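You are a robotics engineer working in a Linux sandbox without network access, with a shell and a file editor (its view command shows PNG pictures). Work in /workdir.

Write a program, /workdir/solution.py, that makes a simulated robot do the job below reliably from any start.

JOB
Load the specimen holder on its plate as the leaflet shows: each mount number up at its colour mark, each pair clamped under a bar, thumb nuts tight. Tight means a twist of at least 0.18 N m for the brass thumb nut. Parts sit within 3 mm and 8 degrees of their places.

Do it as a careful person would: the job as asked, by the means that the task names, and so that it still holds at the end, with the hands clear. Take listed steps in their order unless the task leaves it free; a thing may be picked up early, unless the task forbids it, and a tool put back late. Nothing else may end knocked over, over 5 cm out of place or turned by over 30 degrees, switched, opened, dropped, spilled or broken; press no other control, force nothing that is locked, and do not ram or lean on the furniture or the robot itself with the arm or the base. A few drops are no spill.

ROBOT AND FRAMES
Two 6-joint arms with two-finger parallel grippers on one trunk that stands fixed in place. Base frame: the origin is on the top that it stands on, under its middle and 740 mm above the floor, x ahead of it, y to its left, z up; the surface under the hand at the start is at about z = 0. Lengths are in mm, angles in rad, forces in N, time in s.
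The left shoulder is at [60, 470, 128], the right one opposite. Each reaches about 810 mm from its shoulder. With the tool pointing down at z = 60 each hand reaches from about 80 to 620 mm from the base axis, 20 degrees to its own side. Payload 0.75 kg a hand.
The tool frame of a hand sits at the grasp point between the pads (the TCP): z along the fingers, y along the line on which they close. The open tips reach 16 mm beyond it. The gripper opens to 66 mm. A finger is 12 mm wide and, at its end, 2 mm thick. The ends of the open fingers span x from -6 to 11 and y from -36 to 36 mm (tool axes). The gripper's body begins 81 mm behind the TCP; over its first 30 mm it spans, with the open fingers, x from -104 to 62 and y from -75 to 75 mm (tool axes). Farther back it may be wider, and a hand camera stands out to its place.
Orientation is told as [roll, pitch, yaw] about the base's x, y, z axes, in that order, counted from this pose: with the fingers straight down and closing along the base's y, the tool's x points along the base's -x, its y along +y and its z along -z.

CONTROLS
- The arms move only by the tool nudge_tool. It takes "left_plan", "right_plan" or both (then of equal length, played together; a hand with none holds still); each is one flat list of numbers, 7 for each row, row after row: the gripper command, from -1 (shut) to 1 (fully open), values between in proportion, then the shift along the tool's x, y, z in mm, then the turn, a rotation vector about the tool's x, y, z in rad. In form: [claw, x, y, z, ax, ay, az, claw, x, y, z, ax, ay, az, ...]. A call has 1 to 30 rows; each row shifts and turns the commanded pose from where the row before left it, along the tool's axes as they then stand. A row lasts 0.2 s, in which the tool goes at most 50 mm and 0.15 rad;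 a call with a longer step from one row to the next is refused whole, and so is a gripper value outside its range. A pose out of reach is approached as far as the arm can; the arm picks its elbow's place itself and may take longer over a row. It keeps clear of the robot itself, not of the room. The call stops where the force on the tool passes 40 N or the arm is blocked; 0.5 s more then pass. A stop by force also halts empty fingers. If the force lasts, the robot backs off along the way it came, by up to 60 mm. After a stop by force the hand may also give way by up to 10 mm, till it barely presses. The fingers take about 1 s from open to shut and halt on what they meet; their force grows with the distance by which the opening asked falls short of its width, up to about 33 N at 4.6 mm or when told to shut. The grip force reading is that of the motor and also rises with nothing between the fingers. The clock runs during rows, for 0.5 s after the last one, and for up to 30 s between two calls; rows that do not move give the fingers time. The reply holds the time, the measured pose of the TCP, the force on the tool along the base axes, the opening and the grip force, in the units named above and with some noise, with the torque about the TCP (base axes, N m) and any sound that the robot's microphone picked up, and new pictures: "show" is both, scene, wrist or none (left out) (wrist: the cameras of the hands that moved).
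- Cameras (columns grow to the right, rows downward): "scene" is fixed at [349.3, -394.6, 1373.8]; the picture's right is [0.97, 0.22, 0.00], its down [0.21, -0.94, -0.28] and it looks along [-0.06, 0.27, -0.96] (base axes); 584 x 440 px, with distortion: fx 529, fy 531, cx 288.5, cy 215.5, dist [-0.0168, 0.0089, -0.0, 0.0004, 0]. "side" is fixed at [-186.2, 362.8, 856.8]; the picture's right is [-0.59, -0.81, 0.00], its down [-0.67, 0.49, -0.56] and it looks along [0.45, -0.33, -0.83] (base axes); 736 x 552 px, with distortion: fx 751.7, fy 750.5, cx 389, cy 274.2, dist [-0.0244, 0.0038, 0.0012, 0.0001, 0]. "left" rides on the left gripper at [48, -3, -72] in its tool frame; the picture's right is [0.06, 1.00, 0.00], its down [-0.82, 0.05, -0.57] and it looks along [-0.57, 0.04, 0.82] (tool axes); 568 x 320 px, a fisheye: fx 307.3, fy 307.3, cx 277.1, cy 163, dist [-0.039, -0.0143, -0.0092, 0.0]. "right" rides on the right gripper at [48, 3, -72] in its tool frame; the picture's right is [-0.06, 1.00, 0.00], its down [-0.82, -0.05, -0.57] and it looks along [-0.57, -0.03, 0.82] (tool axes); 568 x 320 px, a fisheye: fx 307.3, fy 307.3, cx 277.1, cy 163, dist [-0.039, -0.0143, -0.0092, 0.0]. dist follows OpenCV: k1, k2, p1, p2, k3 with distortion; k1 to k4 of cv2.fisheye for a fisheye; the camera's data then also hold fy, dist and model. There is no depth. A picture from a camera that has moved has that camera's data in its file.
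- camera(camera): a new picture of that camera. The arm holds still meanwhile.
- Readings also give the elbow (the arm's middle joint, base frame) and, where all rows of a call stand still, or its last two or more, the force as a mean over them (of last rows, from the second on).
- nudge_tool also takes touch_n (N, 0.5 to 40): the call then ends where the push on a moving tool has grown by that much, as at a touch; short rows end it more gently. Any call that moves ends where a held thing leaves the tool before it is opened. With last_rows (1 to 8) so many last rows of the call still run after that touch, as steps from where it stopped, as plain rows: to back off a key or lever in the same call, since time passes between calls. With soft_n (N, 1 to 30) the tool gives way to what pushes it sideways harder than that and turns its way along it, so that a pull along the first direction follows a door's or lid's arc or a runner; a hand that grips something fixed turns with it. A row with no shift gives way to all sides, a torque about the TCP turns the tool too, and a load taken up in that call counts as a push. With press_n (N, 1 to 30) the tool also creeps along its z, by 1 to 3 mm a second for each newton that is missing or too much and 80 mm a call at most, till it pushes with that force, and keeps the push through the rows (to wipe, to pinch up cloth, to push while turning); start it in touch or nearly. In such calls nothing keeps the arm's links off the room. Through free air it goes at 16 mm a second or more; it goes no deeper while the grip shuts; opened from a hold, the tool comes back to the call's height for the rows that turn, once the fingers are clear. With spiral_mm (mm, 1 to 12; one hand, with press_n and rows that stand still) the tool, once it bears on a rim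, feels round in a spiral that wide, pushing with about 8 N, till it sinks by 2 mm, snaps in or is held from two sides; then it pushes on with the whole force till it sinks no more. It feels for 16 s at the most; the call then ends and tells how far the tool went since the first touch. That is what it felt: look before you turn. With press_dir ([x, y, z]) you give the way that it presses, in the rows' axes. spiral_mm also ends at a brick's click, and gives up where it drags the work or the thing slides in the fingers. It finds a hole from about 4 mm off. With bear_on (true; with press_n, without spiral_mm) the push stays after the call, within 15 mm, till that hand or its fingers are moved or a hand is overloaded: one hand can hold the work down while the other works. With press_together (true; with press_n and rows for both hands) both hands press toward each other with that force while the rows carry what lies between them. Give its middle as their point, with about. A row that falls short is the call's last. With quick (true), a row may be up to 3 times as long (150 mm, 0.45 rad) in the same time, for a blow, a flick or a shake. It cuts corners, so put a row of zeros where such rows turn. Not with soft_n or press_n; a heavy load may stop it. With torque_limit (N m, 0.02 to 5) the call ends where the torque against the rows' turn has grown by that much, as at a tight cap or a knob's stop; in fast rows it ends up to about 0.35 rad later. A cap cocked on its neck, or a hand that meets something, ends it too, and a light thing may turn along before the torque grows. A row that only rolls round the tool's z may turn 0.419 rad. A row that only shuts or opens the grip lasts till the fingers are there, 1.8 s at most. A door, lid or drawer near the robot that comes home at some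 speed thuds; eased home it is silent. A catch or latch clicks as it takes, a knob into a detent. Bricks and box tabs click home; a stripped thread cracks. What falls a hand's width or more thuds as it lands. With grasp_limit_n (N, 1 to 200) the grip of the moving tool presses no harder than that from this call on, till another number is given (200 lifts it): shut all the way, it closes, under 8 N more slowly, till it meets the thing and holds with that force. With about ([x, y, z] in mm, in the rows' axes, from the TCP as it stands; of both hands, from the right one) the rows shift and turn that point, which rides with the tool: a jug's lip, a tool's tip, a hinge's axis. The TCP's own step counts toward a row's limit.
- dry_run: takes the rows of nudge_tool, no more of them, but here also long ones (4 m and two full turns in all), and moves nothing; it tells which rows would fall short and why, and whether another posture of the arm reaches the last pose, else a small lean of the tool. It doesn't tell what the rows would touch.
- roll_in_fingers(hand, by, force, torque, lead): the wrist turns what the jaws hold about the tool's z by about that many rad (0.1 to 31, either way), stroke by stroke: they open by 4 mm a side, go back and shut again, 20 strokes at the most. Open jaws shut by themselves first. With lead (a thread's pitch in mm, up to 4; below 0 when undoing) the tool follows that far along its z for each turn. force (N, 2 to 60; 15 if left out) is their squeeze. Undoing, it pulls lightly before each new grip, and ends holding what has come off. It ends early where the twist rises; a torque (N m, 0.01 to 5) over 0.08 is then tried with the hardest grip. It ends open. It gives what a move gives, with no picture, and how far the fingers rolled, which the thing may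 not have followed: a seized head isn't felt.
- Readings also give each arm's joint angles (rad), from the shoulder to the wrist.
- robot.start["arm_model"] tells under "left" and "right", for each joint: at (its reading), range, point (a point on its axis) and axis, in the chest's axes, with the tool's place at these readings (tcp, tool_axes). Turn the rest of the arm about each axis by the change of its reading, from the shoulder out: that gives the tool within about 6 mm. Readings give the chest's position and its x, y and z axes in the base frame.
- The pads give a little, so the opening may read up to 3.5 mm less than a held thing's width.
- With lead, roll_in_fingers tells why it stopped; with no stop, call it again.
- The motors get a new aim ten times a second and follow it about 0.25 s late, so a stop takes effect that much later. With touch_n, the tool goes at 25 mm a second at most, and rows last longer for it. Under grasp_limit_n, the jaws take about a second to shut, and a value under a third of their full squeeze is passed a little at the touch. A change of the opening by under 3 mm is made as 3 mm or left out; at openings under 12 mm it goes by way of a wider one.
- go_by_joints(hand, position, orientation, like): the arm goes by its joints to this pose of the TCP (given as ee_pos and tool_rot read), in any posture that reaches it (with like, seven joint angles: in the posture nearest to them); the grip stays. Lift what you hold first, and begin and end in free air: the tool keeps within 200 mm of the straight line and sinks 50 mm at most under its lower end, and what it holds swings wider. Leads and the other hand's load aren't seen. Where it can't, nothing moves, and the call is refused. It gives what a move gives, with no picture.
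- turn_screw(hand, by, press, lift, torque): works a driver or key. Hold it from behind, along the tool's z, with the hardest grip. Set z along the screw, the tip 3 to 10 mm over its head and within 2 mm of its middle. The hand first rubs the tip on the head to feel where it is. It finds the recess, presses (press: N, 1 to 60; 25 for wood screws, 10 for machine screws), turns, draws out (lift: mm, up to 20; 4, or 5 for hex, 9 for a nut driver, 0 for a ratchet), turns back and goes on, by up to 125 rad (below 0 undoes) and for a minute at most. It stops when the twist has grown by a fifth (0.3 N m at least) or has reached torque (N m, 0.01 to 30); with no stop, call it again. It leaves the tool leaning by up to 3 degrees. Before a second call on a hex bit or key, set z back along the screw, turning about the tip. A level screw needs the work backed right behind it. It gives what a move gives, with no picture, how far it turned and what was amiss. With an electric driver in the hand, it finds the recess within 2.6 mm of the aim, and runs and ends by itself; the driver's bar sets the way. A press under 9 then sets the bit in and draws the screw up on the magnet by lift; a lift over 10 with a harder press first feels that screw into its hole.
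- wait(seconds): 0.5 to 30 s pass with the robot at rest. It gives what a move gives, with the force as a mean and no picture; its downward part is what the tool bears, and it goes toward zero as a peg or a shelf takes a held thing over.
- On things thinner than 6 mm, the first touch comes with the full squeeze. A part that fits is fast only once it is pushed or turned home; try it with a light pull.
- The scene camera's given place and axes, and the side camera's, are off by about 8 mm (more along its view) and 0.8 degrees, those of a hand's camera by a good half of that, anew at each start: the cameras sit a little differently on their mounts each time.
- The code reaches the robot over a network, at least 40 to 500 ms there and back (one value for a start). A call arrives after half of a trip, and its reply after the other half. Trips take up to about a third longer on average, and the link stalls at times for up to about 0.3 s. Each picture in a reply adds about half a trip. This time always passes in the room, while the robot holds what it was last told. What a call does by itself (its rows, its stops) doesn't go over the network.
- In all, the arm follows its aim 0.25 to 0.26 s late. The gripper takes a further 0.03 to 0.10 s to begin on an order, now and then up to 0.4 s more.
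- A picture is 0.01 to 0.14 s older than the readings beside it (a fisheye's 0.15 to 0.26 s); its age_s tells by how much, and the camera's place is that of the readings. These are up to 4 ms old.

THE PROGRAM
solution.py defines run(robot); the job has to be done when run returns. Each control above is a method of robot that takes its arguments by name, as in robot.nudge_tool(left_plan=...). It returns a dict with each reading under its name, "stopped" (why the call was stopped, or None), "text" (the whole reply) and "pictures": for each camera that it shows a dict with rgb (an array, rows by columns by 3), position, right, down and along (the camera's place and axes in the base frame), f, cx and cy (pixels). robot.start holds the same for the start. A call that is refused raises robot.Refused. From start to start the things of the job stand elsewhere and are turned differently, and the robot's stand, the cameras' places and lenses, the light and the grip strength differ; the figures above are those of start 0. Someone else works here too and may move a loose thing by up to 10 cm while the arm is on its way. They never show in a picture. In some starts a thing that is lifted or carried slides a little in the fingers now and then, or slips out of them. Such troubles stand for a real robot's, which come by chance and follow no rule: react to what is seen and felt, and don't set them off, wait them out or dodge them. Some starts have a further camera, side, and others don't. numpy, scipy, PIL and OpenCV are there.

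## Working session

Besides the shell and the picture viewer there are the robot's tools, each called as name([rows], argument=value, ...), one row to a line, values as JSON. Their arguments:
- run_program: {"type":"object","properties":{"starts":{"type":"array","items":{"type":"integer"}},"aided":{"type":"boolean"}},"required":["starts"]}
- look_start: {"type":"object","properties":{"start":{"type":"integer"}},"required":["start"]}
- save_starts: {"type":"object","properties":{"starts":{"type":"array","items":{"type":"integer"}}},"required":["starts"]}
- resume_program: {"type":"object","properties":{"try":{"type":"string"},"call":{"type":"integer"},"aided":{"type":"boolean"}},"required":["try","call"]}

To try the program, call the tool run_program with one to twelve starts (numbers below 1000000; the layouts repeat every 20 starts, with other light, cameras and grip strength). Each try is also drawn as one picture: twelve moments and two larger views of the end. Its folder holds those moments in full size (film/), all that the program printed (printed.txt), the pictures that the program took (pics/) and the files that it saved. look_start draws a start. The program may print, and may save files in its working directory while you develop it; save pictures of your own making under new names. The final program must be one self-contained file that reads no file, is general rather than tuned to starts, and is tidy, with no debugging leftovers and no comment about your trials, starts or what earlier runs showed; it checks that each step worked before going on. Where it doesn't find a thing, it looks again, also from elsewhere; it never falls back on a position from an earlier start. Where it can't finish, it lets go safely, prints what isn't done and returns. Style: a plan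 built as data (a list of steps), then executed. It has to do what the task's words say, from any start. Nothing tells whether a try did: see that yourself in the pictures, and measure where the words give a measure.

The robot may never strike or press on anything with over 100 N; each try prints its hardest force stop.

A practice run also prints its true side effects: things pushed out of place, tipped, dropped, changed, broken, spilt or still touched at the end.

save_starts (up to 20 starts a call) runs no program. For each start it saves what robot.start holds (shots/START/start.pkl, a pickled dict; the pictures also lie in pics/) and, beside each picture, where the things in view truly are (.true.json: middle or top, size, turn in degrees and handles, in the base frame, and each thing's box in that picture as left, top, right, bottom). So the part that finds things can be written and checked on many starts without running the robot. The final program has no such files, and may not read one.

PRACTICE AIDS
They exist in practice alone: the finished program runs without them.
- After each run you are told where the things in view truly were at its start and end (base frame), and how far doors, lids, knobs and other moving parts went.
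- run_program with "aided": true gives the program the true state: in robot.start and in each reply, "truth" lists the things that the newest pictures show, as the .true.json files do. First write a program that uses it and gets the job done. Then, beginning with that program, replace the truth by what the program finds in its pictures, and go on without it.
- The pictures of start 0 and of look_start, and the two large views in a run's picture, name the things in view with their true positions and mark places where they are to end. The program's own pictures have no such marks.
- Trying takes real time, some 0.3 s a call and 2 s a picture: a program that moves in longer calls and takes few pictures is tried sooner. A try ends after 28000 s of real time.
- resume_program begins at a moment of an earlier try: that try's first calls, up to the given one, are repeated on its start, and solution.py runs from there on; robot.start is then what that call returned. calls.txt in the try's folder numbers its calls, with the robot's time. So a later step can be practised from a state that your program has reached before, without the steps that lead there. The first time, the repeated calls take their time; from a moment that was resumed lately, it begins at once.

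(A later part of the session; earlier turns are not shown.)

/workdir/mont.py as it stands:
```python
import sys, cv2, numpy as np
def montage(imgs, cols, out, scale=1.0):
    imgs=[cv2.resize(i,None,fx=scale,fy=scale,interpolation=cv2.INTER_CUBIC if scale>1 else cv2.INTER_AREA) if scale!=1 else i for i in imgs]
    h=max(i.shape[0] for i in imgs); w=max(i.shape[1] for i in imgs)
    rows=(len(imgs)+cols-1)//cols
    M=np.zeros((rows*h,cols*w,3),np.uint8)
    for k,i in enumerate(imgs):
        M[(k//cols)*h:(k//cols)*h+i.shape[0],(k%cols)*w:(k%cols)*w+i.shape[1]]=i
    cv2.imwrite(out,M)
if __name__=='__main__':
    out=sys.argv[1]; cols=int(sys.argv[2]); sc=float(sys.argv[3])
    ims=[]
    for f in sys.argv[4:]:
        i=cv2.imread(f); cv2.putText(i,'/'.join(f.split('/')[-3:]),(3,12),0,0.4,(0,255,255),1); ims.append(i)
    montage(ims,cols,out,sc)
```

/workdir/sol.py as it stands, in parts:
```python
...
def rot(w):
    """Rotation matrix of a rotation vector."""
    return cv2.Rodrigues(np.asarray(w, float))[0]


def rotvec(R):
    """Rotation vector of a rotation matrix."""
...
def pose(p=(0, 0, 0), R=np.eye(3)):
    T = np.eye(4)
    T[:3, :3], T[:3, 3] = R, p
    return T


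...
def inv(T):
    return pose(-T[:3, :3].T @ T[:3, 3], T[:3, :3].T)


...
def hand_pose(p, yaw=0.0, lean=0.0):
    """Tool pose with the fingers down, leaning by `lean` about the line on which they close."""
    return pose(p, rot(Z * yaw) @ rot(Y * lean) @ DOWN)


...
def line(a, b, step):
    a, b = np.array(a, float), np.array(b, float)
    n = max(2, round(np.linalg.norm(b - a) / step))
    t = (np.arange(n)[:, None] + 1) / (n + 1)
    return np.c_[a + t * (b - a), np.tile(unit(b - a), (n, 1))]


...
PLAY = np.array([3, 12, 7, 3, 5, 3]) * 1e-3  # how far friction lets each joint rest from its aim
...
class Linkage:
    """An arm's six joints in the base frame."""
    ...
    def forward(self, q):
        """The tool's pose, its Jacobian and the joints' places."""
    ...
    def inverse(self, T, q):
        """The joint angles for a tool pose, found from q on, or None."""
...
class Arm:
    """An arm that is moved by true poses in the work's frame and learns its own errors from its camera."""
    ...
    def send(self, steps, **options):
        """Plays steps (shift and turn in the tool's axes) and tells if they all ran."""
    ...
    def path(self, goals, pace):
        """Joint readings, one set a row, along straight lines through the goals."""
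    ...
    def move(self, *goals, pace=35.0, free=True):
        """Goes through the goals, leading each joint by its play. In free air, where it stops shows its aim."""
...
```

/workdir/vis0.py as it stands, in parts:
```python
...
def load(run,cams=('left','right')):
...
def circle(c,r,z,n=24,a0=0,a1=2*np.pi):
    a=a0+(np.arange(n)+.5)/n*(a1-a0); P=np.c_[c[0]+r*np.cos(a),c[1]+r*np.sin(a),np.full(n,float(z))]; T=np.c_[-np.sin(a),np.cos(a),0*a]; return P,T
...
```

run_program(starts=[3,14,15,16], aided=true)

```text
start 3: the program crashed; ended at 412 s after 245 calls; force stops 0; side effects: none; picture: runs/005_start3/film.png
truly, at the start (base frame, mm): six-place holder disc middle [320.0, 160.0, 41.0], turned -90.0 degrees; red bolt section mount middle [264.0, -168.0, 23.0], turned -166.0 degrees; red bolt section mount middle [427.0, -307.0, 23.0], turned 118.0 degrees; mount clamp bar middle [265.0, 300.0, 25.0], turned -90.0 degrees; green bolt section mount middle [359.0, -206.0, 23.0], turned 12.0 degrees; green bolt section mount middle [305.0, -309.0, 23.0], turned -115.0 degrees; mount clamp bar middle [320.0, 300.0, 25.0], turned -90.0 degrees; black bolt section mount middle [366.0, -157.0, 23.0], turned -7.0 degrees; black bolt section mount middle [296.0, -226.0, 23.0], turned -77.0 degrees; mount clamp bar middle [375.0, 300.0, 25.0], turned -90.0 degrees; brass thumb nut middle [214.0, -372.0, 20.0], turned -61.0 degrees; brass thumb nut middle [336.0, -393.0, 20.0], turned 100.0 degrees; brass thumb nut middle [409.0, -448.0, 13.0], turned -2.0 degrees; loading plate middle [320.0, -35.0, 26.0], turned -90.0 degrees; specimen holder work board middle [310.0, -35.0, 10.0], turned -90.0 degrees; specimen holder leaflet middle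 [545.0, -35.0, 133.0], turned -90.0 degrees
truly, at the end (base frame, mm): six-place holder disc middle [320.0, 160.0, 41.0], turned -90.0 degrees; red bolt section mount middle [264.0, -168.0, 23.0], turned -166.0 degrees; red bolt section mount middle [427.0, -307.0, 23.0], turned 118.0 degrees; mount clamp bar middle [265.0, 300.0, 25.0], turned -90.0 degrees; green bolt section mount middle [359.0, -206.0, 23.0], turned 12.0 degrees; green bolt section mount middle [305.0, -309.0, 23.0], turned -115.0 degrees; mount clamp bar middle [320.0, 300.0, 25.0], turned -90.0 degrees; black bolt section mount middle [366.0, -157.0, 23.0], turned -7.0 degrees; black bolt section mount middle [296.0, -226.0, 23.0], turned -77.0 degrees; mount clamp bar middle [375.0, 300.0, 25.0], turned -90.0 degrees; brass thumb nut middle [214.0, -372.0, 20.0], turned -61.0 degrees; brass thumb nut middle [336.0, -393.0, 20.0], turned 100.0 degrees; brass thumb nut middle [409.0, -448.0, 13.0], turned -2.0 degrees; loading plate middle [320.0, -35.0, 26.0], turned -90.0 degrees; orange cloth middle [279.0, -532.0, 22.0], its own corners [[346.0, -505.0, 17.0], [326.0, -617.0, 22.0], [333.0, -561.0, 52.0], [242.0, -446.0, 1.0]], 22% lying open; specimen holder work board middle [310.0, -35.0, 10.0], turned -90.0 degrees
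 0.8, 0.2], [0.6, -1.5, -1.6]] descent [-0.8  1.   2.6]
left 16 <function Robot.__getattr__.<locals>.call at 0x7f533793b100> hits 176 201 pred [ 1.7  -0.02  0.43] [-0.06  0.39  0.06] post [ 1.42 -0.05  0.43] servo [-3.28 -1.92  3.77]
     settle [[0.5, -0.2, 1.5], [0.6, -0.2, -0.8], [0.0, 0.7, 0.7], [1.1, -0.2, -0.2]] descent [-2.   0.1 -0.8]
left 17 <function Robot.__getattr__.<locals>.call at 0x7f5338dd2520> hits 180 189 pred [-0.46 -0.41 -0.87] [ 0.01 -0.17  0.  ] post [-0.43 -0.31 -0.76] servo [-2.07 -0.91 -2.4 ]
     settle [[-0.0, 1.3, -0.5], [-0.0, 0.3, 1.6], [2.2, -2.1, 2.8], [0.4, -2.9, 2.3]] descent [-0.   0.8 -1.6]
left 18 <function Robot.__getattr__.<locals>.call at 0x7f533793b100> hits 161 162 pred [-0.39 -1.56  0.13] [0.16 0.02 0.18] post [-0.47 -1.41  0.17] servo [-0.    1.26 -2.03]
     settle [[-1.6, -1.0, 1.5], [1.3, 1.2, -2.5], [0.7, 0.2, 1.5], [-0.3, 0.7, -2.1]] descent [-0.  -1.3  3.2]
left 19 <function Robot.__getattr__.<locals>.call at 0x7f5338dd2520> hits 50 50 pred [-0.02  0.41  0.04] [-0.02  0.07 -0.04] post [-0.02  0.37  0.04] servo [ 1.79 -2.75  2.12]
     settle [[-0.2, 3.3, -0.1], [-0.3, -1.1, -1.6], [0.5, -0.0, 3.1], [-0.0, -0.6, -1.9]] descent [-0.2  0.8  3.6]
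left 20 <function Robot.__getattr__.<locals>.call at 0x7f533793b100> hits 30 30 pred [ 0.13 -0.32  0.04] [ 0.04 -0.06 -0.01] post [ 0.08 -0.27  0.02] servo [-0.62 -1.28  1.55]
     settle [[1.7, -1.5, 0.7], [0.9, 0.8, -0.1], [-0.7, -0.7, -1.3], [0.1, 0.9, -0.3]] descent [-0.4  0.3  0.4]
left 21 <function Robot.__getattr__.<locals>.call at 0x7f5338dd2520> hits 93 93 pred [-0.32 -0.42 -0.11] [0.06 0.01 0.09] post [-0.26 -0.38 -0.07] servo [ 0.55 -0.01 -0.33]
     settle [[-0.2, 1.5, 2.9], [0.1, -0.3, -5.1], [-0.5, -0.3, 3.3], [0.6, -0.1, -3.7]] descent [-1.3 -0.8  3.3]
left 22 skip
left offsets [ 0.15 -0.17 -0.1  -2.08  0.87  2.21] base [-322.53   35.23   -3.51] [ 0.19 -0.08 -0.57] mount [  5.06   0.59 -15.67  -0.     0.     0.  ]
Traceback (most recent call last):
  File "solution.py", line 8, in run
    finally: R.save()
             ~~~~~~^^
Refused: no such method

start 14: the program crashed; ended at 406 s after 245 calls; force stops 0; side effects: none; picture: runs/005_start14/film.png
truly, at the start (base frame, mm): six-place holder disc middle [320.0, 160.0, 41.0], turned -90.0 degrees; red bolt section mount middle [270.0, -175.0, 23.0], turned -90.0 degrees; red bolt section mount middle [455.0, -301.0, 11.0], turned 29.0 degrees; mount clamp bar middle [265.0, 300.0, 25.0], turned -90.0 degrees; green bolt section mount middle [390.0, -226.0, 23.0], turned 6.0 degrees; green bolt section mount middle [298.0, -295.0, 23.0], turned 176.0 degrees; mount clamp bar middle [320.0, 300.0, 25.0], turned -90.0 degrees; black bolt section mount middle [360.0, -175.0, 23.0], turned -90.0 degrees; black bolt section mount middle [288.0, -235.0, 23.0], turned 151.0 degrees; mount clamp bar middle [375.0, 300.0, 25.0], turned -90.0 degrees; brass thumb nut middle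 [293.0, -406.0, 20.0], turned 0.0 degrees; brass thumb nut middle [320.0, -365.0, 20.0], turned -90.0 degrees; brass thumb nut middle [451.0, -425.0, 10.0], turned 93.0 degrees; orange cloth middle [279.0, -532.0, 22.0], its own corners [[346.0, -505.0, 17.0], [326.0, -617.0, 22.0], [333.0, -561.0, 52.0], [242.0, -446.0, 1.0]], 22% lying open; loading plate middle [320.0, -35.0, 26.0], turned -90.0 degrees; specimen holder work board middle [310.0, -35.0, 10.0], turned -90.0 degrees
truly, at the end (base frame, mm): six-place holder disc middle [320.0, 160.0, 41.0], turned -90.0 degrees; red bolt section mount middle [270.0, -175.0, 23.0], turned -90.0 degrees; red bolt section mount middle [455.0, -301.0, 11.0], turned 29.0 degrees; mount clamp bar middle [265.0, 300.0, 25.0], turned -90.0 degrees; green bolt section mount middle [390.0, -226.0, 23.0], turned 6.0 degrees; green bolt section mount middle [298.0, -295.0, 23.0], turned 176.0 degrees; mount clamp bar middle [320.0, 300.0, 25.0], turned -90.0 degrees; black bolt section mount middle [360.0, -175.0, 23.0], turned -90.0 degrees; black bolt section mount middle [288.0, -235.0, 23.0], turned 151.0 degrees; mount clamp bar middle [375.0, 300.0, 25.0], turned -90.0 degrees; brass thumb nut middle [293.0, -406.0, 20.0], turned 0.0 degrees; brass thumb nut middle [242.0, -302.0, 20.0], turned -93.0 degrees; brass thumb nut middle [451.0, -425.0, 10.0], turned 93.0 degrees; orange cloth middle [279.0, -532.0, 22.0], its own corners [[346.0, -505.0, 17.0], [326.0, -617.0, 22.0], [333.0, -561.0, 52.0], [242.0, -446.0, 1.0]], 22% lying open; loading plate middle [320.0, -35.0, 26.0], turned -90.0 degrees; specimen holder work board middle [310.0, -35.0, 10.0], turned -90.0 degrees
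, -1.2], [-1.0, -0.7, 1.1], [0.1, 1.1, -1.9]] descent [-0.6  0.   1.7]
left 16 <function Robot.__getattr__.<locals>.call at 0x7f22c773b100> hits 191 200 pred [-0.64  0.34 -0.22] [-0.03 -0.11  0.14] post [-0.53  0.28 -0.21] servo [-3.48 -0.85  3.31]
     settle [[0.5, 1.5, 0.6], [0.8, -1.2, 5.3], [-0.6, -0.3, -1.8], [0.0, 1.0, -0.7]] descent [-1.1 -0.3  1.3]
left 17 <function Robot.__getattr__.<locals>.call at 0x7f22cb7d2520> hits 180 186 pred [-0.08 -0.79 -0.75] [ 0.02 -0.15 -0.09] post [-0.11 -0.62 -0.64] servo [-0.51  0.27 -0.17]
     settle [[-0.3, 0.0, 0.1], [0.0, -0.1, 0.5], [0.5, 0.4, -1.7], [-0.7, 0.8, 0.2]] descent [1.1 0.  0.7]
left 18 <function Robot.__getattr__.<locals>.call at 0x7f22c773b100> hits 162 166 pred [-1.23 -1.36 -0.04] [ 0.12 -0.11  0.29] post [-1.24 -1.26 -0.02] servo [ 0.76 -0.06 -2.05]
     settle [[0.3, -0.8, 2.0], [0.3, 1.1, -1.9], [0.9, 0.4, 1.7], [-0.9, -0.6, -1.2]] descent [-0.4 -1.2  1.4]
left 19 <function Robot.__getattr__.<locals>.call at 0x7f22cb7d2520> hits 50 50 pred [-0.11  0.25 -0.04] [-0.05  0.08 -0.  ] post [-0.09  0.24 -0.02] servo [1.14 0.   0.11]
     settle [[0.2, 1.6, 1.4], [-0.3, -1.5, -0.7], [0.0, 1.2, 1.9], [-0.3, -0.0, -2.9]] descent [0.4 0.1 2. ]
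left 20 <function Robot.__getattr__.<locals>.call at 0x7f22c773b100> hits 30 30 pred [ 0.12 -0.11  0.07] [-0.02 -0.03 -0.  ] post [ 0.07 -0.08  0.06] servo [-0.63  2.18  3.17]
     settle [[1.4, -0.8, 0.2], [0.2, 0.2, -0.3], [0.1, -0.4, -1.4], [0.4, -0.1, 0.3]] descent [-0.5  0.4  0.5]
left 21 <function Robot.__getattr__.<locals>.call at 0x7f22cb7d2520> hits 76 86 pred [ 0.53 -0.12 -0.56] [-0.03  0.09  0.09] post [ 0.36 -0.11 -0.47] servo [-1.27 -1.93  0.27]
     settle [[1.6, -0.3, 2.1], [-1.6, 1.7, -3.3], [0.9, -0.5, 2.2], [-0.9, 0.2, -2.0]] descent [ 1.3 -1.1  2.4]
left 22 skip
left offsets [-0.54  0.23  0.12  1.43  2.39  1.66] base [-313.22   37.94   -1.91] [-0.03 -0.59 -0.3 ] mount [-0.42  2.6  -5.09 -0.   -0.   -0.01]
Traceback (most recent call last):
  File "solution.py", line 8, in run
    finally: R.save()
             ~~~~~~^^
Refused: no such method

start 15: the program crashed; ended at 382 s after 245 calls; force stops 0; side effects: none; picture: runs/005_start15/film.png
truly, at the start (base frame, mm): six-place holder disc middle [320.0, 160.0, 41.0], turned -90.0 degrees; red bolt section mount middle [274.0, -155.0, 23.0], turned -137.0 degrees; red bolt section mount middle [452.0, -320.0, 17.0], turned -116.0 degrees; mount clamp bar middle [265.0, 300.0, 25.0], turned -90.0 degrees; green bolt section mount middle [360.0, -235.0, 23.0], turned -90.0 degrees; green bolt section mount middle [301.0, -290.0, 23.0], turned -141.0 degrees; mount clamp bar middle [320.0, 300.0, 25.0], turned -90.0 degrees; black bolt section mount middle [364.0, -186.0, 23.0], turned -94.0 degrees; black bolt section mount middle [296.0, -229.0, 23.0], turned 134.0 degrees; mount clamp bar middle [375.0, 300.0, 25.0], turned -90.0 degrees; brass thumb nut middle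 [271.0, -383.0, 20.0], turned 97.0 degrees; brass thumb nut middle [320.0, -365.0, 20.0], turned -90.0 degrees; brass thumb nut middle [451.0, -434.0, 10.0], turned -88.0 degrees; loading plate middle [320.0, -35.0, 26.0], turned -90.0 degrees; specimen holder work board middle [310.0, -35.0, 10.0], turned -90.0 degrees; specimen holder leaflet middle [545.0, -35.0, 133.0], turned -90.0 degrees
truly, at the end (base frame, mm): six-place holder disc middle [320.0, 160.0, 41.0], turned -90.0 degrees; red bolt section mount middle [218.0, -195.0, 23.0], turned -137.0 degrees; red bolt section mount middle [452.0, -320.0, 17.0], turned -116.0 degrees; mount clamp bar middle [265.0, 300.0, 25.0], turned -90.0 degrees; green bolt section mount middle [360.0, -235.0, 23.0], turned -90.0 degrees; green bolt section mount middle [301.0, -290.0, 23.0], turned -141.0 degrees; mount clamp bar middle [320.0, 300.0, 25.0], turned -90.0 degrees; black bolt section mount middle [364.0, -186.0, 23.0], turned -94.0 degrees; black bolt section mount middle [296.0, -229.0, 23.0], turned 134.0 degrees; mount clamp bar middle [375.0, 300.0, 25.0], turned -90.0 degrees; brass thumb nut middle [271.0, -383.0, 20.0], turned 97.0 degrees; brass thumb nut middle [320.0, -365.0, 20.0], turned -90.0 degrees; brass thumb nut middle [451.0, -434.0, 10.0], turned -88.0 degrees; orange cloth middle [279.0, -532.0, 22.0], its own corners [[346.0, -505.0, 17.0], [326.0, -617.0, 22.0], [333.0, -561.0, 52.0], [242.0, -446.0, 1.0]], 22% lying open; loading plate middle [320.0, -35.0, 26.0], turned -90.0 degrees; specimen holder work board middle [310.0, -35.0, 10.0], turned -90.0 degrees
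3], [-1.2, 0.1, 1.2], [1.6, -0.2, -2.2]] descent [-2.1  0.8  2.1]
left 16 <function Robot.__getattr__.<locals>.call at 0x7fc4b01e2840> hits 193 202 pred [ 0.44 -0.74  1.65] [0.29 0.32 0.16] post [ 0.46 -0.71  1.56] servo [-2.87 -1.48  6.44]
     settle [[0.4, 0.8, -0.1], [-1.0, -2.0, 0.1], [-0.1, 1.6, -0.1], [0.0, -0.4, 0.1]] descent [-0.2  0.3  0.3]
left 17 <function Robot.__getattr__.<locals>.call at 0x7fc4b01e37e0> hits 194 204 pred [-0.12 -0.05 -0.84] [-0.01 -0.15  0.01] post [-0.14 -0.04 -0.72] servo [-0.06  0.65 -1.16]
     settle [[-1.5, 0.4, -0.6], [1.5, -0.7, 1.0], [-1.2, 0.8, -0.5], [0.8, -1.9, -0.0]] descent [-0.7  3.  -0.3]
left 18 <function Robot.__getattr__.<locals>.call at 0x7fc4b01e2840> hits 131 132 pred [-0.54 -1.77 -0.1 ] [ 0.13 -0.06  0.24] post [-0.69 -1.61 -0.03] servo [-0.23  3.12 -1.94]
     settle [[0.2, -1.5, 2.3], [1.5, -0.0, -0.7], [-1.1, 0.6, 1.5], [-0.7, 0.5, -2.2]] descent [-0.1  0.2  1.9]
left 19 <function Robot.__getattr__.<locals>.call at 0x7fc4b01e37e0> hits 52 52 pred [-0.15 -0.19 -0.11] [-0.01  0.05 -0.03] post [-0.12 -0.16 -0.08] servo [ 0.39 -1.31 -0.51]
     settle [[-1.4, 1.9, 2.4], [0.6, 0.3, -1.9], [0.4, 0.1, 2.2], [1.0, -0.1, -2.7]] descent [-1.5  0.8  1.7]
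left 20 <function Robot.__getattr__.<locals>.call at 0x7fc4b01e2840> hits 32 32 pred [-0.16 -0.28 -0.21] [0.01 0.01 0.06] post [-0.16 -0.26 -0.17] servo [-1.15 -0.77  3.04]
     settle [[0.0, 1.7, -0.5], [0.1, -0.3, 0.6], [0.6, 0.4, -1.8], [-1.3, -0.1, 2.0]] descent [ 0.2  0.9 -1. ]
left 21 <function Robot.__getattr__.<locals>.call at 0x7fc4b01e37e0> hits 90 90 pred [-0.68 -0.66 -0.09] [ 0.09 -0.03  0.09] post [-0.51 -0.58 -0.03] servo [-1.7  -0.55 -0.81]
     settle [[0.2, 0.1, 3.1], [1.2, -0.3, -2.7], [-1.1, 0.8, 2.0], [0.8, -1.1, -1.7]] descent [-0.3  1.2  2.6]
left 22 skip
left offsets [-0.29 -0.24 -0.32  2.61 -0.33 -1.65] base [-320.27   37.65    0.65] [-0.13  0.25  0.35] mount [ 1.8  -1.31  3.76 -0.    0.   -0.  ]
Traceback (most recent call last):
  File "solution.py", line 8, in run
    finally: R.save()
             ~~~~~~^^
Refused: no such method

start 16: the program crashed; ended at 427 s after 243 calls; force stops 0; side effects: none; picture: runs/005_start16/film.png
truly, at the start (base frame, mm): six-place holder disc middle [320.0, 260.0, 41.0], turned -90.0 degrees; red bolt section mount middle [250.0, -75.0, 23.0], turned 22.0 degrees; red bolt section mount middle [453.0, -228.0, 17.0], turned 38.0 degrees; mount clamp bar middle [265.0, 400.0, 25.0], turned -90.0 degrees; green bolt section mount middle [362.0, -156.0, 23.0], turned -21.0 degrees; green bolt section mount middle [300.0, -217.0, 23.0], turned 163.0 degrees; mount clamp bar middle [320.0, 400.0, 25.0], turned -90.0 degrees; black bolt section mount middle [360.0, -75.0, 23.0], turned -90.0 degrees; black bolt section mount middle [270.0, -135.0, 23.0], turned -90.0 degrees; mount clamp bar middle [375.0, 400.0, 25.0], turned -90.0 degrees; brass thumb nut middle [242.0,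 -268.0, 20.0], turned -78.0 degrees; brass thumb nut middle [329.0, -314.0, 20.0], turned 37.0 degrees; brass thumb nut middle [442.0, -350.0, 13.0], turned -167.0 degrees; orange cloth middle [279.0, -432.0, 22.0], its own corners [[346.0, -405.0, 17.0], [326.0, -517.0, 22.0], [333.0, -461.0, 52.0], [242.0, -346.0, 1.0]], 22% lying open; loading plate middle [320.0, 65.0, 26.0], turned -90.0 degrees; specimen holder work board middle [310.0, 65.0, 10.0], turned -90.0 degrees
truly, at the end (base frame, mm): six-place holder disc middle [320.0, 260.0, 41.0], turned -90.0 degrees; red bolt section mount middle [250.0, -75.0, 23.0], turned 22.0 degrees; red bolt section mount middle [453.0, -228.0, 17.0], turned 38.0 degrees; mount clamp bar middle [265.0, 400.0, 25.0], turned -90.0 degrees; green bolt section mount middle [362.0, -156.0, 23.0], turned -21.0 degrees; green bolt section mount middle [300.0, -217.0, 23.0], turned 163.0 degrees; mount clamp bar middle [320.0, 400.0, 25.0], turned -90.0 degrees; black bolt section mount middle [360.0, -75.0, 23.0], turned -90.0 degrees; black bolt section mount middle [270.0, -135.0, 23.0], turned -90.0 degrees; mount clamp bar middle [375.0, 400.0, 25.0], turned -90.0 degrees; brass thumb nut middle [242.0, -268.0, 20.0], turned -78.0 degrees; brass thumb nut middle [329.0, -314.0, 20.0], turned 37.0 degrees; brass thumb nut middle [442.0, -350.0, 13.0], turned -167.0 degrees; orange cloth middle [279.0, -432.0, 22.0], its own corners [[346.0, -405.0, 17.0], [326.0, -517.0, 22.0], [333.0, -461.0, 52.0], [242.0, -346.0, 1.0]], 22% lying open; specimen holder work board middle [310.0, 65.0, 10.0], turned -90.0 degrees; loading plate middle [320.0, 65.0, 26.0], turned -90.0 degrees
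, 0.3], [0.0, -0.2, -0.1], [-0.9, 0.2, -0.5], [-0.0, 0.2, 0.2]] descent [-0.2 -0.1 -0.4]
left 17 <function Robot.__getattr__.<locals>.call at 0x7ff985b63920> hits 170 188 pred [-0.08 -0.01 -0.49] [ 0.03 -0.15 -0.03] post [-0.1   0.   -0.42] servo [ 0.11 -0.93  0.64]
     settle [[-0.3, 0.1, -0.2], [0.4, -0.5, -0.1], [0.1, 0.5, 1.4], [0.4, -0.2, -0.9]] descent [-1.7  1.  -0.9]
left 18 <function Robot.__getattr__.<locals>.call at 0x7ff989bd2520> hits 128 131 pred [-0.76 -1.31 -0.06] [ 0.16 -0.09  0.34] post [-0.8  -1.22 -0.04] servo [1.17 0.82 0.24]
     settle [[0.8, -0.3, 1.0], [0.1, 0.1, -1.0], [0.5, 0.0, 1.8], [-0.5, 1.0, -1.7]] descent [ 0.9 -0.4  2.6]
left 19 <function Robot.__getattr__.<locals>.call at 0x7ff985b63920> hits 50 50 pred [0.1  0.04 0.12] [-0.02 -0.03 -0.01] post [0.07 0.03 0.1 ] servo [-0.61  0.63  0.36]
     settle [[0.4, -0.0, 0.7], [-0.4, 0.1, -0.9], [0.7, -0.5, 2.5], [0.5, 1.2, -2.2]] descent [-1.1 -0.2  1.2]
left 20 <function Robot.__getattr__.<locals>.call at 0x7ff989bd2520> hits 31 31 pred [-0.09 -0.31 -0.15] [ 0.04 -0.    0.01] post [-0.09 -0.28 -0.13] servo [0.31 1.42 3.34]
     settle [[1.0, -0.3, -0.0], [-0.1, -0.0, -1.8], [0.5, 0.6, 2.5], [-1.2, -0.4, -1.9]] descent [0.5 0.2 1.1]
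left 21 <function Robot.__getattr__.<locals>.call at 0x7ff985b63920> hits 88 88 pred [-0.73 -0.81  0.17] [ 0.15 -0.09  0.21] post [-0.62 -0.74  0.18] servo [0.62 1.41 0.03]
     settle [[0.3, -0.8, 2.1], [-0.3, 0.4, -1.6], [-0.1, -0.9, 1.9], [-0.4, 0.9, -2.8]] descent [-0.3 -1.6  1.3]
left 22 <function Robot.__getattr__.<locals>.call at 0x7ff989bd2520> hits 190 192 pred [ 1.65  0.53 -1.28] [-0.07  0.27  0.03] post [ 1.41  0.46 -1.2 ] servo [-1.28  0.15  4.71]
     settle [[0.9, 0.6, 2.0], [-0.9, -0.8, -0.9], [0.8, 0.6, -1.2], [-0.1, 0.3, 1.8]] descent [-0.2 -1.2 -0.6]
left offsets [ 0.05 -0.64 -0.34 -0.8   2.14 -1.01] base [-318.14  -64.55   -2.96] [ 0.07  0.4  -0.27] mount [-2.39  2.8   3.    0.   -0.    0.  ]
Traceback (most recent call last):
  File "solution.py", line 8, in run
    finally: R.save()
             ~~~~~~^^
Refused: no such method
```

```bash
cd /workdir; cp solution.py exp_cal.py; sed -i "s/R=robot if hasattr(robot,'log') else Recorder(robot)/R=robot if type(robot).__name__=='Replay' else Recorder(robot)/" exp_cal.py
cat > solution.py <<'E'
import sys; sys.path.insert(0,'/workdir')
from sol import *
from rec import Recorder
import pickle
def run(robot):
    a=Arm(robot,'right'); l=Arm(robot,'left')
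    l.move(hand_pose((80,270,220)))
    a.move(hand_pose((300,-60,130),0.8))
    rng=np.random.default_rng(1); c0=a.aim.copy(); c=c0.copy(); D=[]
    def go(tag,cs,still=1):
        nonlocal c
        steps=[]
        for n in cs:
            s=inv(a.links.forward(c)[0])@a.links.forward(n)[0]; steps.append(np.r_[s[:3,3],rotvec(s[:3,:3])]); c=n
        a.send(steps+[np.zeros(6)]*still)
        D.append((tag,c.copy(),a.q.copy(),np.delete(a.reply['right_joint angles'],2),a.reply['right_ft_force'],a.reply['clock']))
    sg=np.ones(6)
    for i in range(150):
        off=(c-c0)/PLAY/6
        sg=np.where(rng.random(6)<0.3+0.5*np.clip(off*sg,-.5,1.4),-sg,sg)
        go('A',[c+sg*PLAY*rng.choice([.15,.3,.6,1,2,2.6],6)])
        if i%15==14: go('wait',[],5)
    for i in range(20):
        t=c0+rng.normal(0,.005,6)
        go('B',[(c+t)/2]+[t+PLAY*k for k in(1.4,-1.2,1.1,-1.0,.9,-.8,.7,-.6,.5,-.4,.2,0)])
    for i in range(15):
        t=c0+rng.normal(0,.005,6)
        go('B2',[(c+t)/2]+[t+PLAY*k for k in(1.4,-1.2,1.1,-1.0,.9,-.8,.7,-.6,.5,-.4,.2,0) for _ in range(2)])
    back=3*PLAY+.01
    for i in range(12): go('C',[c0-back*k for k in(.5,1,1,.6,.3,.1,0)])
    for i in range(20):
        t=c0+rng.normal(0,.004,6); go('D',[t-back*k for k in(.5,1,1,.6,.3,.1,0)])
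    for i in range(12):
        t=c0+rng.normal(0,.004,6); go('E',[t-back*k for k in[.5,1,1]+list(np.linspace(.7,0,20))])
    pickle.dump(D,open('D.pkl','wb'))
E
```

```text
(no output)
```

run_program(starts=[3,14], aided=true)

```text
start 3: the program ran to its end; ended at 479 s after 241 calls; force stops 0; side effects: none; picture: runs/006_start3/film.png
truly, at the start (base frame, mm): six-place holder disc middle [320.0, 160.0, 41.0], turned -90.0 degrees; red bolt section mount middle [264.0, -168.0, 23.0], turned -166.0 degrees; red bolt section mount middle [427.0, -307.0, 23.0], turned 118.0 degrees; mount clamp bar middle [265.0, 300.0, 25.0], turned -90.0 degrees; green bolt section mount middle [359.0, -206.0, 23.0], turned 12.0 degrees; green bolt section mount middle [305.0, -309.0, 23.0], turned -115.0 degrees; mount clamp bar middle [320.0, 300.0, 25.0], turned -90.0 degrees; black bolt section mount middle [366.0, -157.0, 23.0], turned -7.0 degrees; black bolt section mount middle [296.0, -226.0, 23.0], turned -77.0 degrees; mount clamp bar middle [375.0, 300.0, 25.0], turned -90.0 degrees; brass thumb nut middle [214.0, -372.0, 20.0], turned -61.0 degrees; brass thumb nut middle [336.0, -393.0, 20.0], turned 100.0 degrees; brass thumb nut middle [409.0, -448.0, 13.0], turned -2.0 degrees; loading plate middle [320.0, -35.0, 26.0], turned -90.0 degrees; specimen holder work board middle [310.0, -35.0, 10.0], turned -90.0 degrees; specimen holder leaflet middle [545.0, -35.0, 133.0], turned -90.0 degrees
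truly, at the end (base frame, mm): six-place holder disc middle [320.0, 160.0, 41.0], turned -90.0 degrees; red bolt section mount middle [264.0, -168.0, 23.0], turned -166.0 degrees; red bolt section mount middle [427.0, -307.0, 23.0], turned 118.0 degrees; mount clamp bar middle [265.0, 300.0, 25.0], turned -90.0 degrees; green bolt section mount middle [359.0, -206.0, 23.0], turned 12.0 degrees; green bolt section mount middle [305.0, -309.0, 23.0], turned -115.0 degrees; mount clamp bar middle [320.0, 300.0, 25.0], turned -90.0 degrees; black bolt section mount middle [366.0, -157.0, 23.0], turned -7.0 degrees; black bolt section mount middle [296.0, -226.0, 23.0], turned -77.0 degrees; mount clamp bar middle [375.0, 300.0, 25.0], turned -90.0 degrees; brass thumb nut middle [214.0, -372.0, 20.0], turned -61.0 degrees; brass thumb nut middle [336.0, -393.0, 20.0], turned 100.0 degrees; brass thumb nut middle [409.0, -448.0, 13.0], turned -2.0 degrees; loading plate middle [320.0, -35.0, 26.0], turned -90.0 degrees; specimen holder work board middle [310.0, -35.0, 10.0], turned -90.0 degrees; specimen holder leaflet middle [545.0, -35.0, 133.0], turned -90.0 degrees

start 14: the program ran to its end; ended at 473 s after 241 calls; force stops 0; side effects: none; picture: runs/006_start14/film.png
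truly, at the start (base frame, mm): six-place holder disc middle [320.0, 160.0, 41.0], turned -90.0 degrees; red bolt section mount middle [270.0, -175.0, 23.0], turned -90.0 degrees; red bolt section mount middle [455.0, -301.0, 11.0], turned 29.0 degrees; mount clamp bar middle [265.0, 300.0, 25.0], turned -90.0 degrees; green bolt section mount middle [390.0, -226.0, 23.0], turned 6.0 degrees; green bolt section mount middle [298.0, -295.0, 23.0], turned 176.0 degrees; mount clamp bar middle [320.0, 300.0, 25.0], turned -90.0 degrees; black bolt section mount middle [360.0, -175.0, 23.0], turned -90.0 degrees; black bolt section mount middle [288.0, -235.0, 23.0], turned 151.0 degrees; mount clamp bar middle [375.0, 300.0, 25.0], turned -90.0 degrees; brass thumb nut middle [293.0, -406.0, 20.0], turned 0.0 degrees; brass thumb nut middle [320.0, -365.0, 20.0], turned -90.0 degrees; brass thumb nut middle [451.0, -425.0, 10.0], turned 93.0 degrees; orange cloth middle [279.0, -532.0, 22.0], its own corners [[346.0, -505.0, 17.0], [326.0, -617.0, 22.0], [333.0, -561.0, 52.0], [242.0, -446.0, 1.0]], 22% lying open; loading plate middle [320.0, -35.0, 26.0], turned -90.0 degrees; specimen holder work board middle [310.0, -35.0, 10.0], turned -90.0 degrees
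truly, at the end (base frame, mm): six-place holder disc middle [320.0, 160.0, 41.0], turned -90.0 degrees; red bolt section mount middle [270.0, -175.0, 23.0], turned -90.0 degrees; red bolt section mount middle [455.0, -301.0, 11.0], turned 29.0 degrees; mount clamp bar middle [265.0, 300.0, 25.0], turned -90.0 degrees; green bolt section mount middle [390.0, -226.0, 23.0], turned 6.0 degrees; green bolt section mount middle [298.0, -295.0, 23.0], turned 176.0 degrees; mount clamp bar middle [320.0, 300.0, 25.0], turned -90.0 degrees; black bolt section mount middle [360.0, -175.0, 23.0], turned -90.0 degrees; black bolt section mount middle [288.0, -235.0, 23.0], turned 151.0 degrees; mount clamp bar middle [375.0, 300.0, 25.0], turned -90.0 degrees; brass thumb nut middle [293.0, -406.0, 20.0], turned 0.0 degrees; brass thumb nut middle [320.0, -365.0, 20.0], turned -90.0 degrees; brass thumb nut middle [451.0, -425.0, 10.0], turned 93.0 degrees; loading plate middle [320.0, -35.0, 26.0], turned -90.0 degrees; specimen holder work board middle [310.0, -35.0, 10.0], turned -90.0 degrees; specimen holder leaflet middle [545.0, -35.0, 133.0], turned -90.0 degrees
```

```bash
cd /workdir; cat > u3.py <<'E'
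from u1 import *
np.set_printoptions(precision=1,suppress=True,linewidth=200)
W=np.full((2*300,6*290,3),255,np.uint8)
for row,s in enumerate((3,14)):
    D=pickle.load(open(f'runs/006_start{s}/D.pkl','rb'))
    for tag in('B','B2','C','D','E'):
        e=np.array([(d[1]-d[2])*1e3 for d in D if d[0]==tag]); print(s,tag,'mean',e.mean(0),'sd',e.std(0))
    print('wait creep',np.array([(D[i][2]-D[i-1][2])*1e3 for i in range(len(D)) if D[i][0]=='wait']).std(0))
    A=[d for d in D if d[0] in('A','wait')]
    for j in range(6):
        sc=130/(PLAY[j]*1e3*4); ox,oy=145+290*j,150+300*row
        cv2.line(W,(ox-140,oy),(ox+140,oy),(200,200,200)); cv2.line(W,(ox,oy-140),(ox,oy+140),(200,200,200))
        for k in(-1,1): cv2.line(W,(int(ox+k*PLAY[j]*1e3*sc),oy-140),(int(ox+k*PLAY[j]*1e3*sc),oy+140),(200,230,200))
        for a,b in zip(A,A[1:]):
            x=(b[1][j]-a[2][j])*1e3; y=(b[2][j]-a[2][j])*1e3
            cv2.circle(W,(int(ox+x*sc),int(oy-y*sc)),2,(0,0,200) if b[1][j]>a[1][j] else (200,0,0),-1)
cv2.imwrite('v/m.png',W)
E
python3 u3.py
```

```text
3 B mean [-1.6  2.3 -9.5 -4.3  6.7  2.8] sd [1.3 5.5 5.5 1.4 4.2 2.6]
3 B2 mean [ -0.9   8.2 -16.4  -3.9  10.9   4. ] sd [1.2 2.7 4.1 1.4 2.8 2.4]
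3 C mean [ -1.8  22.4 -15.6  -0.5  19.7  -0.1] sd [2.2 2.2 3.3 1.8 2.8 2.8]
3 D mean [ -3.2  20.7 -17.9   0.5  23.2   0.5] sd [1.5 3.4 5.3 1.6 4.4 2.9]
3 E mean [-13.7  27.9 -17.3   0.8  10.7  -8.9] sd [ 5.4  2.6  4.6  1.7 10.   4.1]
wait creep [0.3 0.7 1.5 1.8 1.1 1. ]
14 B mean [ 1.6 -4.   4.4 -1.8  0.3  1.6] sd [0.8 4.3 2.3 1.2 3.1 1.8]
14 B2 mean [ 3.3 -4.9  5.6 -2.5 -2.7  3. ] sd [1.2 2.1 2.1 1.5 2.5 2.9]
14 C mean [ 4.2  9.6 10.1  0.4  0.3  4.6] sd [0.9 1.9 2.3 2.1 1.8 3.4]
14 D mean [ 4.2  8.6 10.2 -0.7  0.   3.3] sd [1.1 2.2 3.2 1.8 3.  2.6]
14 E mean [ -0.2  21.2   3.4  -5.8 -10.7   0.5] sd [2.9 7.2 3.3 1.9 7.2 1.8]
wait creep [0.3 0.7 1.5 0.5 1.1 0.4]
```

View /workdir/v/m.png

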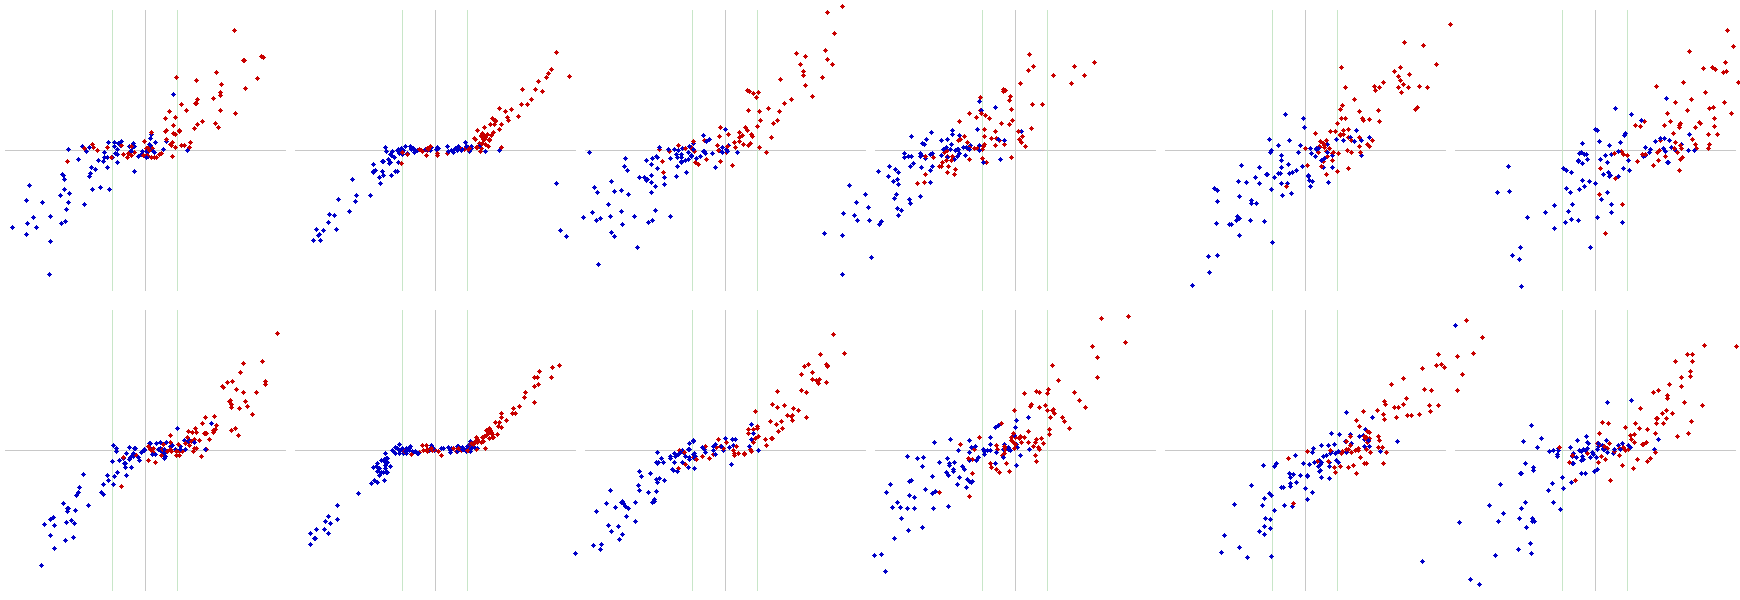

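```bash
cd /workdir; cat > u3.py <<'E'
from u1 import *
np.set_printoptions(precision=1,suppress=True,linewidth=200)
W=np.full((6*150,2*850,3),255,np.uint8)
col={'A':(0,0,0),'wait':(0,160,0),'B':(0,0,220),'B2':(220,0,0),'C':(0,140,220),'D':(200,0,200),'E':(120,120,0)}
for row,s in enumerate((3,14)):
    D=pickle.load(open(f'runs/006_start{s}/D.pkl','rb'))
    for j in range(6):
        ox,oy=10+850*row,75+150*j
        for k in(-20,-10,0,10,20): cv2.line(W,(ox,int(oy+k*2.5)),(ox+830,int(oy+k*2.5)),(220,220,220) if k else (150,150,150))
        for i,d in enumerate(D): cv2.circle(W,(int(ox+i*3.4),int(oy-(d[1][j]-d[3][j])*2500)),2,col[d[0]],-1)
    print('ik-vs-reading',np.array([(d[2]-d[3])*1e3 for d in D]).std(0))
    print('wait creep readings',np.array([(D[i][3]-D[i-1][3])*1e3 for i in range(len(D)) if D[i][0]=='wait']).T)
cv2.imwrite('v/m.png',W)
E
python3 u3.py
```

```text
ik-vs-reading [0.7 0.8 1.1 0.9 1.  0.9]
wait creep readings [[ 0.  0.  0.  0.  0.  0.  0.  0.  0.  0.]
 [ 0.  2.  0.  2.  0.  0. -2.  0.  1.  0.]
 [ 0.  0.  0. -2. -2. -2. -2.  0.  0.  0.]
 [ 0.  0.  0.  0.  0.  0.  0.  0.  0. -5.]
 [ 0. -1.  0.  2.  1.  0.  2.  0.  0. -2.]
 [ 0.  0.  0.  0.  0.  0.  0.  0.  0.  0.]]
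ik-vs-reading [0.6 0.8 1.1 0.9 1.1 0.9]
wait creep readings [[ 0.  0.  0.  0.  0.  0.  0.  0.  0.  0.]
 [ 0.  2.  0.  0. -2.  0.  0.  1.  0.  0.]
 [-1.  0.  0.  2. -2. -1. -2.  0.  0.  0.]
 [ 0.  0.  0.  0.  0.  0.  0.  0.  0.  0.]
 [ 2.  0. -2.  0.  0.  2.  0.  0.  0.  0.]
 [ 0.  0.  0. -2.  0.  0.  0.  0.  0.  0.]]
```

View /workdir/v/m.png

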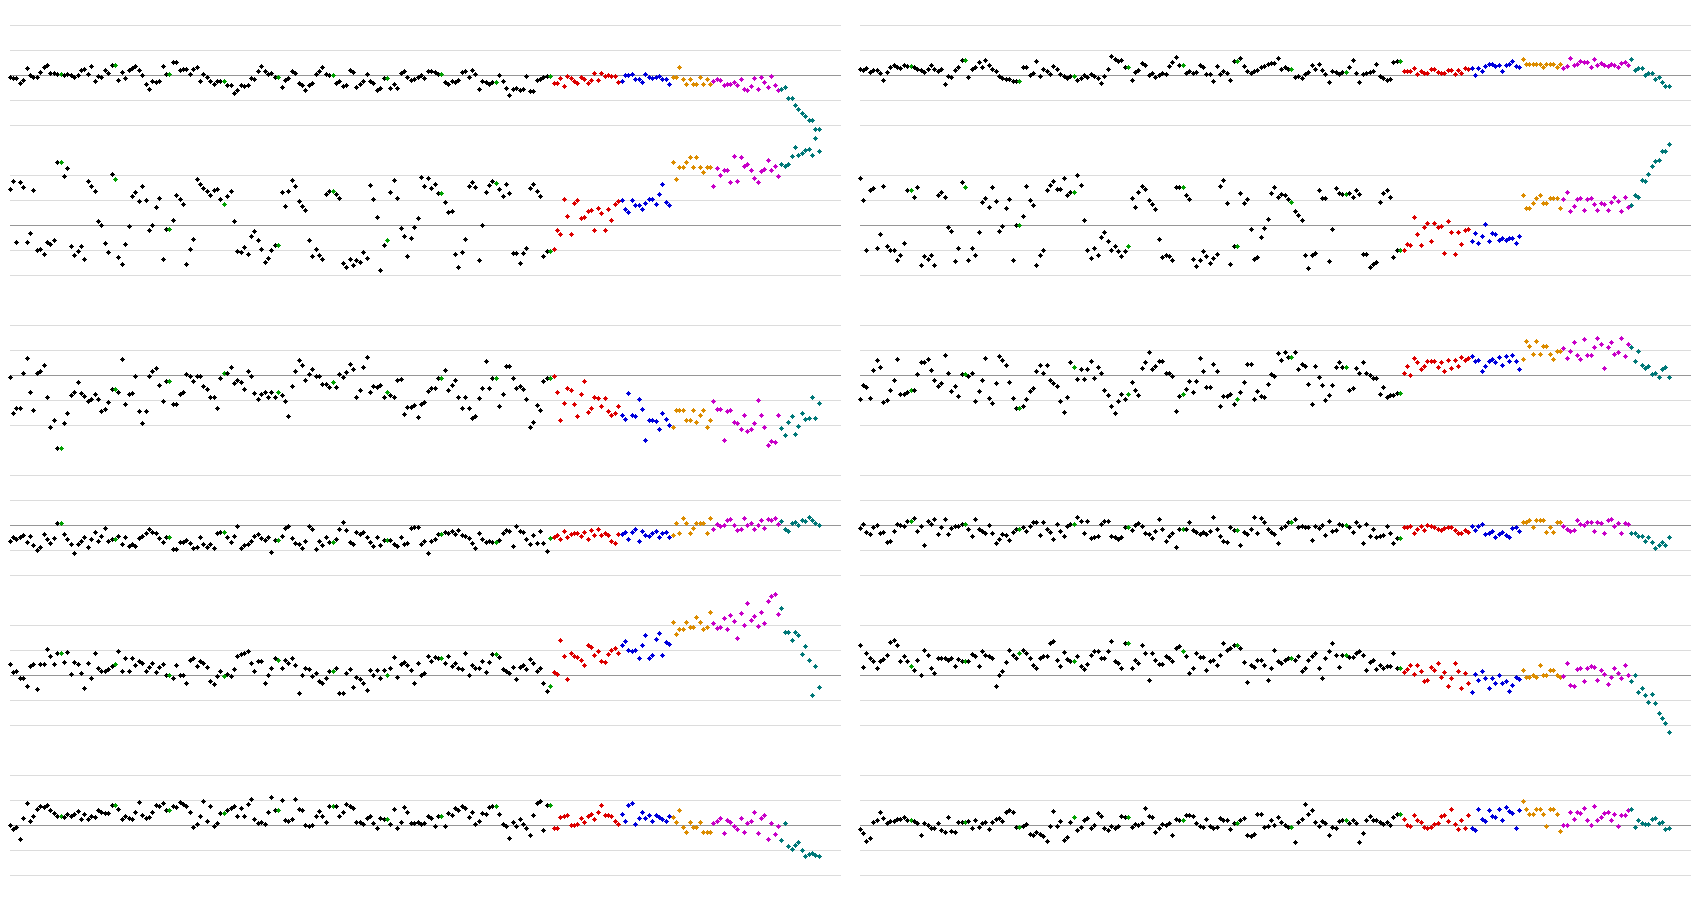

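```bash
cd /workdir; cat > u4.py <<'E'
from u1 import *
np.set_printoptions(precision=2,suppress=True,linewidth=200)
def seq(c0):
    rng=np.random.default_rng(1); c=c0.copy(); out=[]
    def go(tag,cs):
        nonlocal c
        out.append((tag,[c]+cs)); c=cs[-1] if cs else c
    sg=np.ones(6)
    for i in range(150):
        off=(c-c0)/PLAY/6
        sg=np.where(rng.random(6)<0.3+0.5*np.clip(off*sg,-.5,1.4),-sg,sg)
        go('A',[c+sg*PLAY*rng.choice([.15,.3,.6,1,2,2.6],6)])
        if i%15==14: go('wait',[])
    for i in range(20):
        t=c0+rng.normal(0,.005,6); go('B',[(c+t)/2]+[t+PLAY*k for k in(1.4,-1.2,1.1,-1.0,.9,-.8,.7,-.6,.5,-.4,.2,0)])
    for i in range(15):
        t=c0+rng.normal(0,.005,6); go('B2',[(c+t)/2]+[t+PLAY*k for k in(1.4,-1.2,1.1,-1.0,.9,-.8,.7,-.6,.5,-.4,.2,0) for _ in range(2)])
    back=3*PLAY+.01
    for i in range(12): go('C',[c0-back*k for k in(.5,1,1,.6,.3,.1,0)])
    for i in range(20):
        t=c0+rng.normal(0,.004,6); go('D',[t-back*k for k in(.5,1,1,.6,.3,.1,0)])
    for i in range(12):
        t=c0+rng.normal(0,.004,6); go('E',[t-back*k for k in[.5,1,1]+list(np.linspace(.7,0,20))])
    return out
def sim(s,dp,dr):
    D=pickle.load(open(f'runs/006_start{s}/D.pkl','rb')); L=Linkage(pickle.load(open(f'shots/{s}/start.pkl','rb')),'right')
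    c0=D[0][1]-seq(np.zeros(6))[0][1][-1]; T=L.forward(c0)[0]; C=[]
    for tag,cs in seq(c0):
        for a,b in zip(cs,cs[1:]):
            st=inv(L.forward(a)[0])@L.forward(b)[0]; T=T@pose(np.round(st[:3,3],dp),rot(np.round(rotvec(st[:3,:3]),dr)))
        C.append(L.inverse(T,cs[-1]))
    return D,np.array(C),L
if __name__=='__main__':
  for s in(3,14):
    for dp,dr in((9,9),(1,9),(9,3),(1,3),(2,3),(1,4),(2,4)):
        D,C,L=sim(s,dp,dr); k=[i for i,d in enumerate(D) if d[0] in 'CDE']; e=(C-np.array([d[2] for d in D]))[k]*1e3
        print(s,dp,dr,e.mean(0),e.std(0))
E
python3 u4.py
```

```text
3 9 9 [ -5.7   23.12 -17.13   0.32  18.82  -2.24] [5.91 4.21 4.75 1.78 8.08 5.21]
3 1 9 [-0.98 18.47 -8.08  0.28 14.45  2.52] [1.49 3.25 4.57 1.78 4.36 3.09]
3 9 3 [-10.37   3.67  14.4   11.26 -20.22  -6.68] [ 9.74  7.91  7.26 11.22  7.27 16.07]
3 1 3 [ -5.63  -0.93  23.25  11.11 -24.54  -1.88] [ 4.92  4.21  7.29 11.13  9.47 11.13]
3 2 3 [-10.36   3.82  14.59  11.26 -20.56  -6.68] [ 9.73  7.98  7.37 11.22  7.25 16.06]
3 1 4 [-0.69 17.3  -6.2  -0.39 12.02  3.88] [1.49 3.56 4.85 1.73 5.2  3.72]
3 2 4 [ -5.43  22.09 -15.03  -0.34  16.02  -0.89] [5.82 3.86 4.93 1.73 9.09 4.25]
14 9 9 [ 3.03 12.31  8.32 -1.79 -2.83  2.89] [2.62 6.84 4.25 3.16 6.53 3.06]
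14 1 9 [ 3.77  9.94  9.29 -1.76 -1.42  3.59] [1.48 2.43 3.46 3.04 3.9  3.17]
14 9 3 [-12.88 -28.74  74.07  37.92 -86.56 -32.45] [ 8.64 11.69 11.77 13.26  9.2  15.9 ]
14 1 3 [-12.33 -31.37  75.53  37.91 -85.45 -31.83] [ 5.58  4.7   7.28 13.22 10.23 12.72]
14 2 3 [-12.95 -28.3   73.86  37.92 -86.79 -32.52] [ 8.63 11.73 11.81 13.26  9.2  15.88]
14 1 4 [ 4.16  9.65  9.76 -2.65 -1.93  3.96] [1.5  2.34 3.37 3.1  3.69 2.65]
14 2 4 [ 3.35 12.45  8.59 -2.69 -3.58  3.19] [2.61 7.04 4.5  3.22 6.23 3.78]
```

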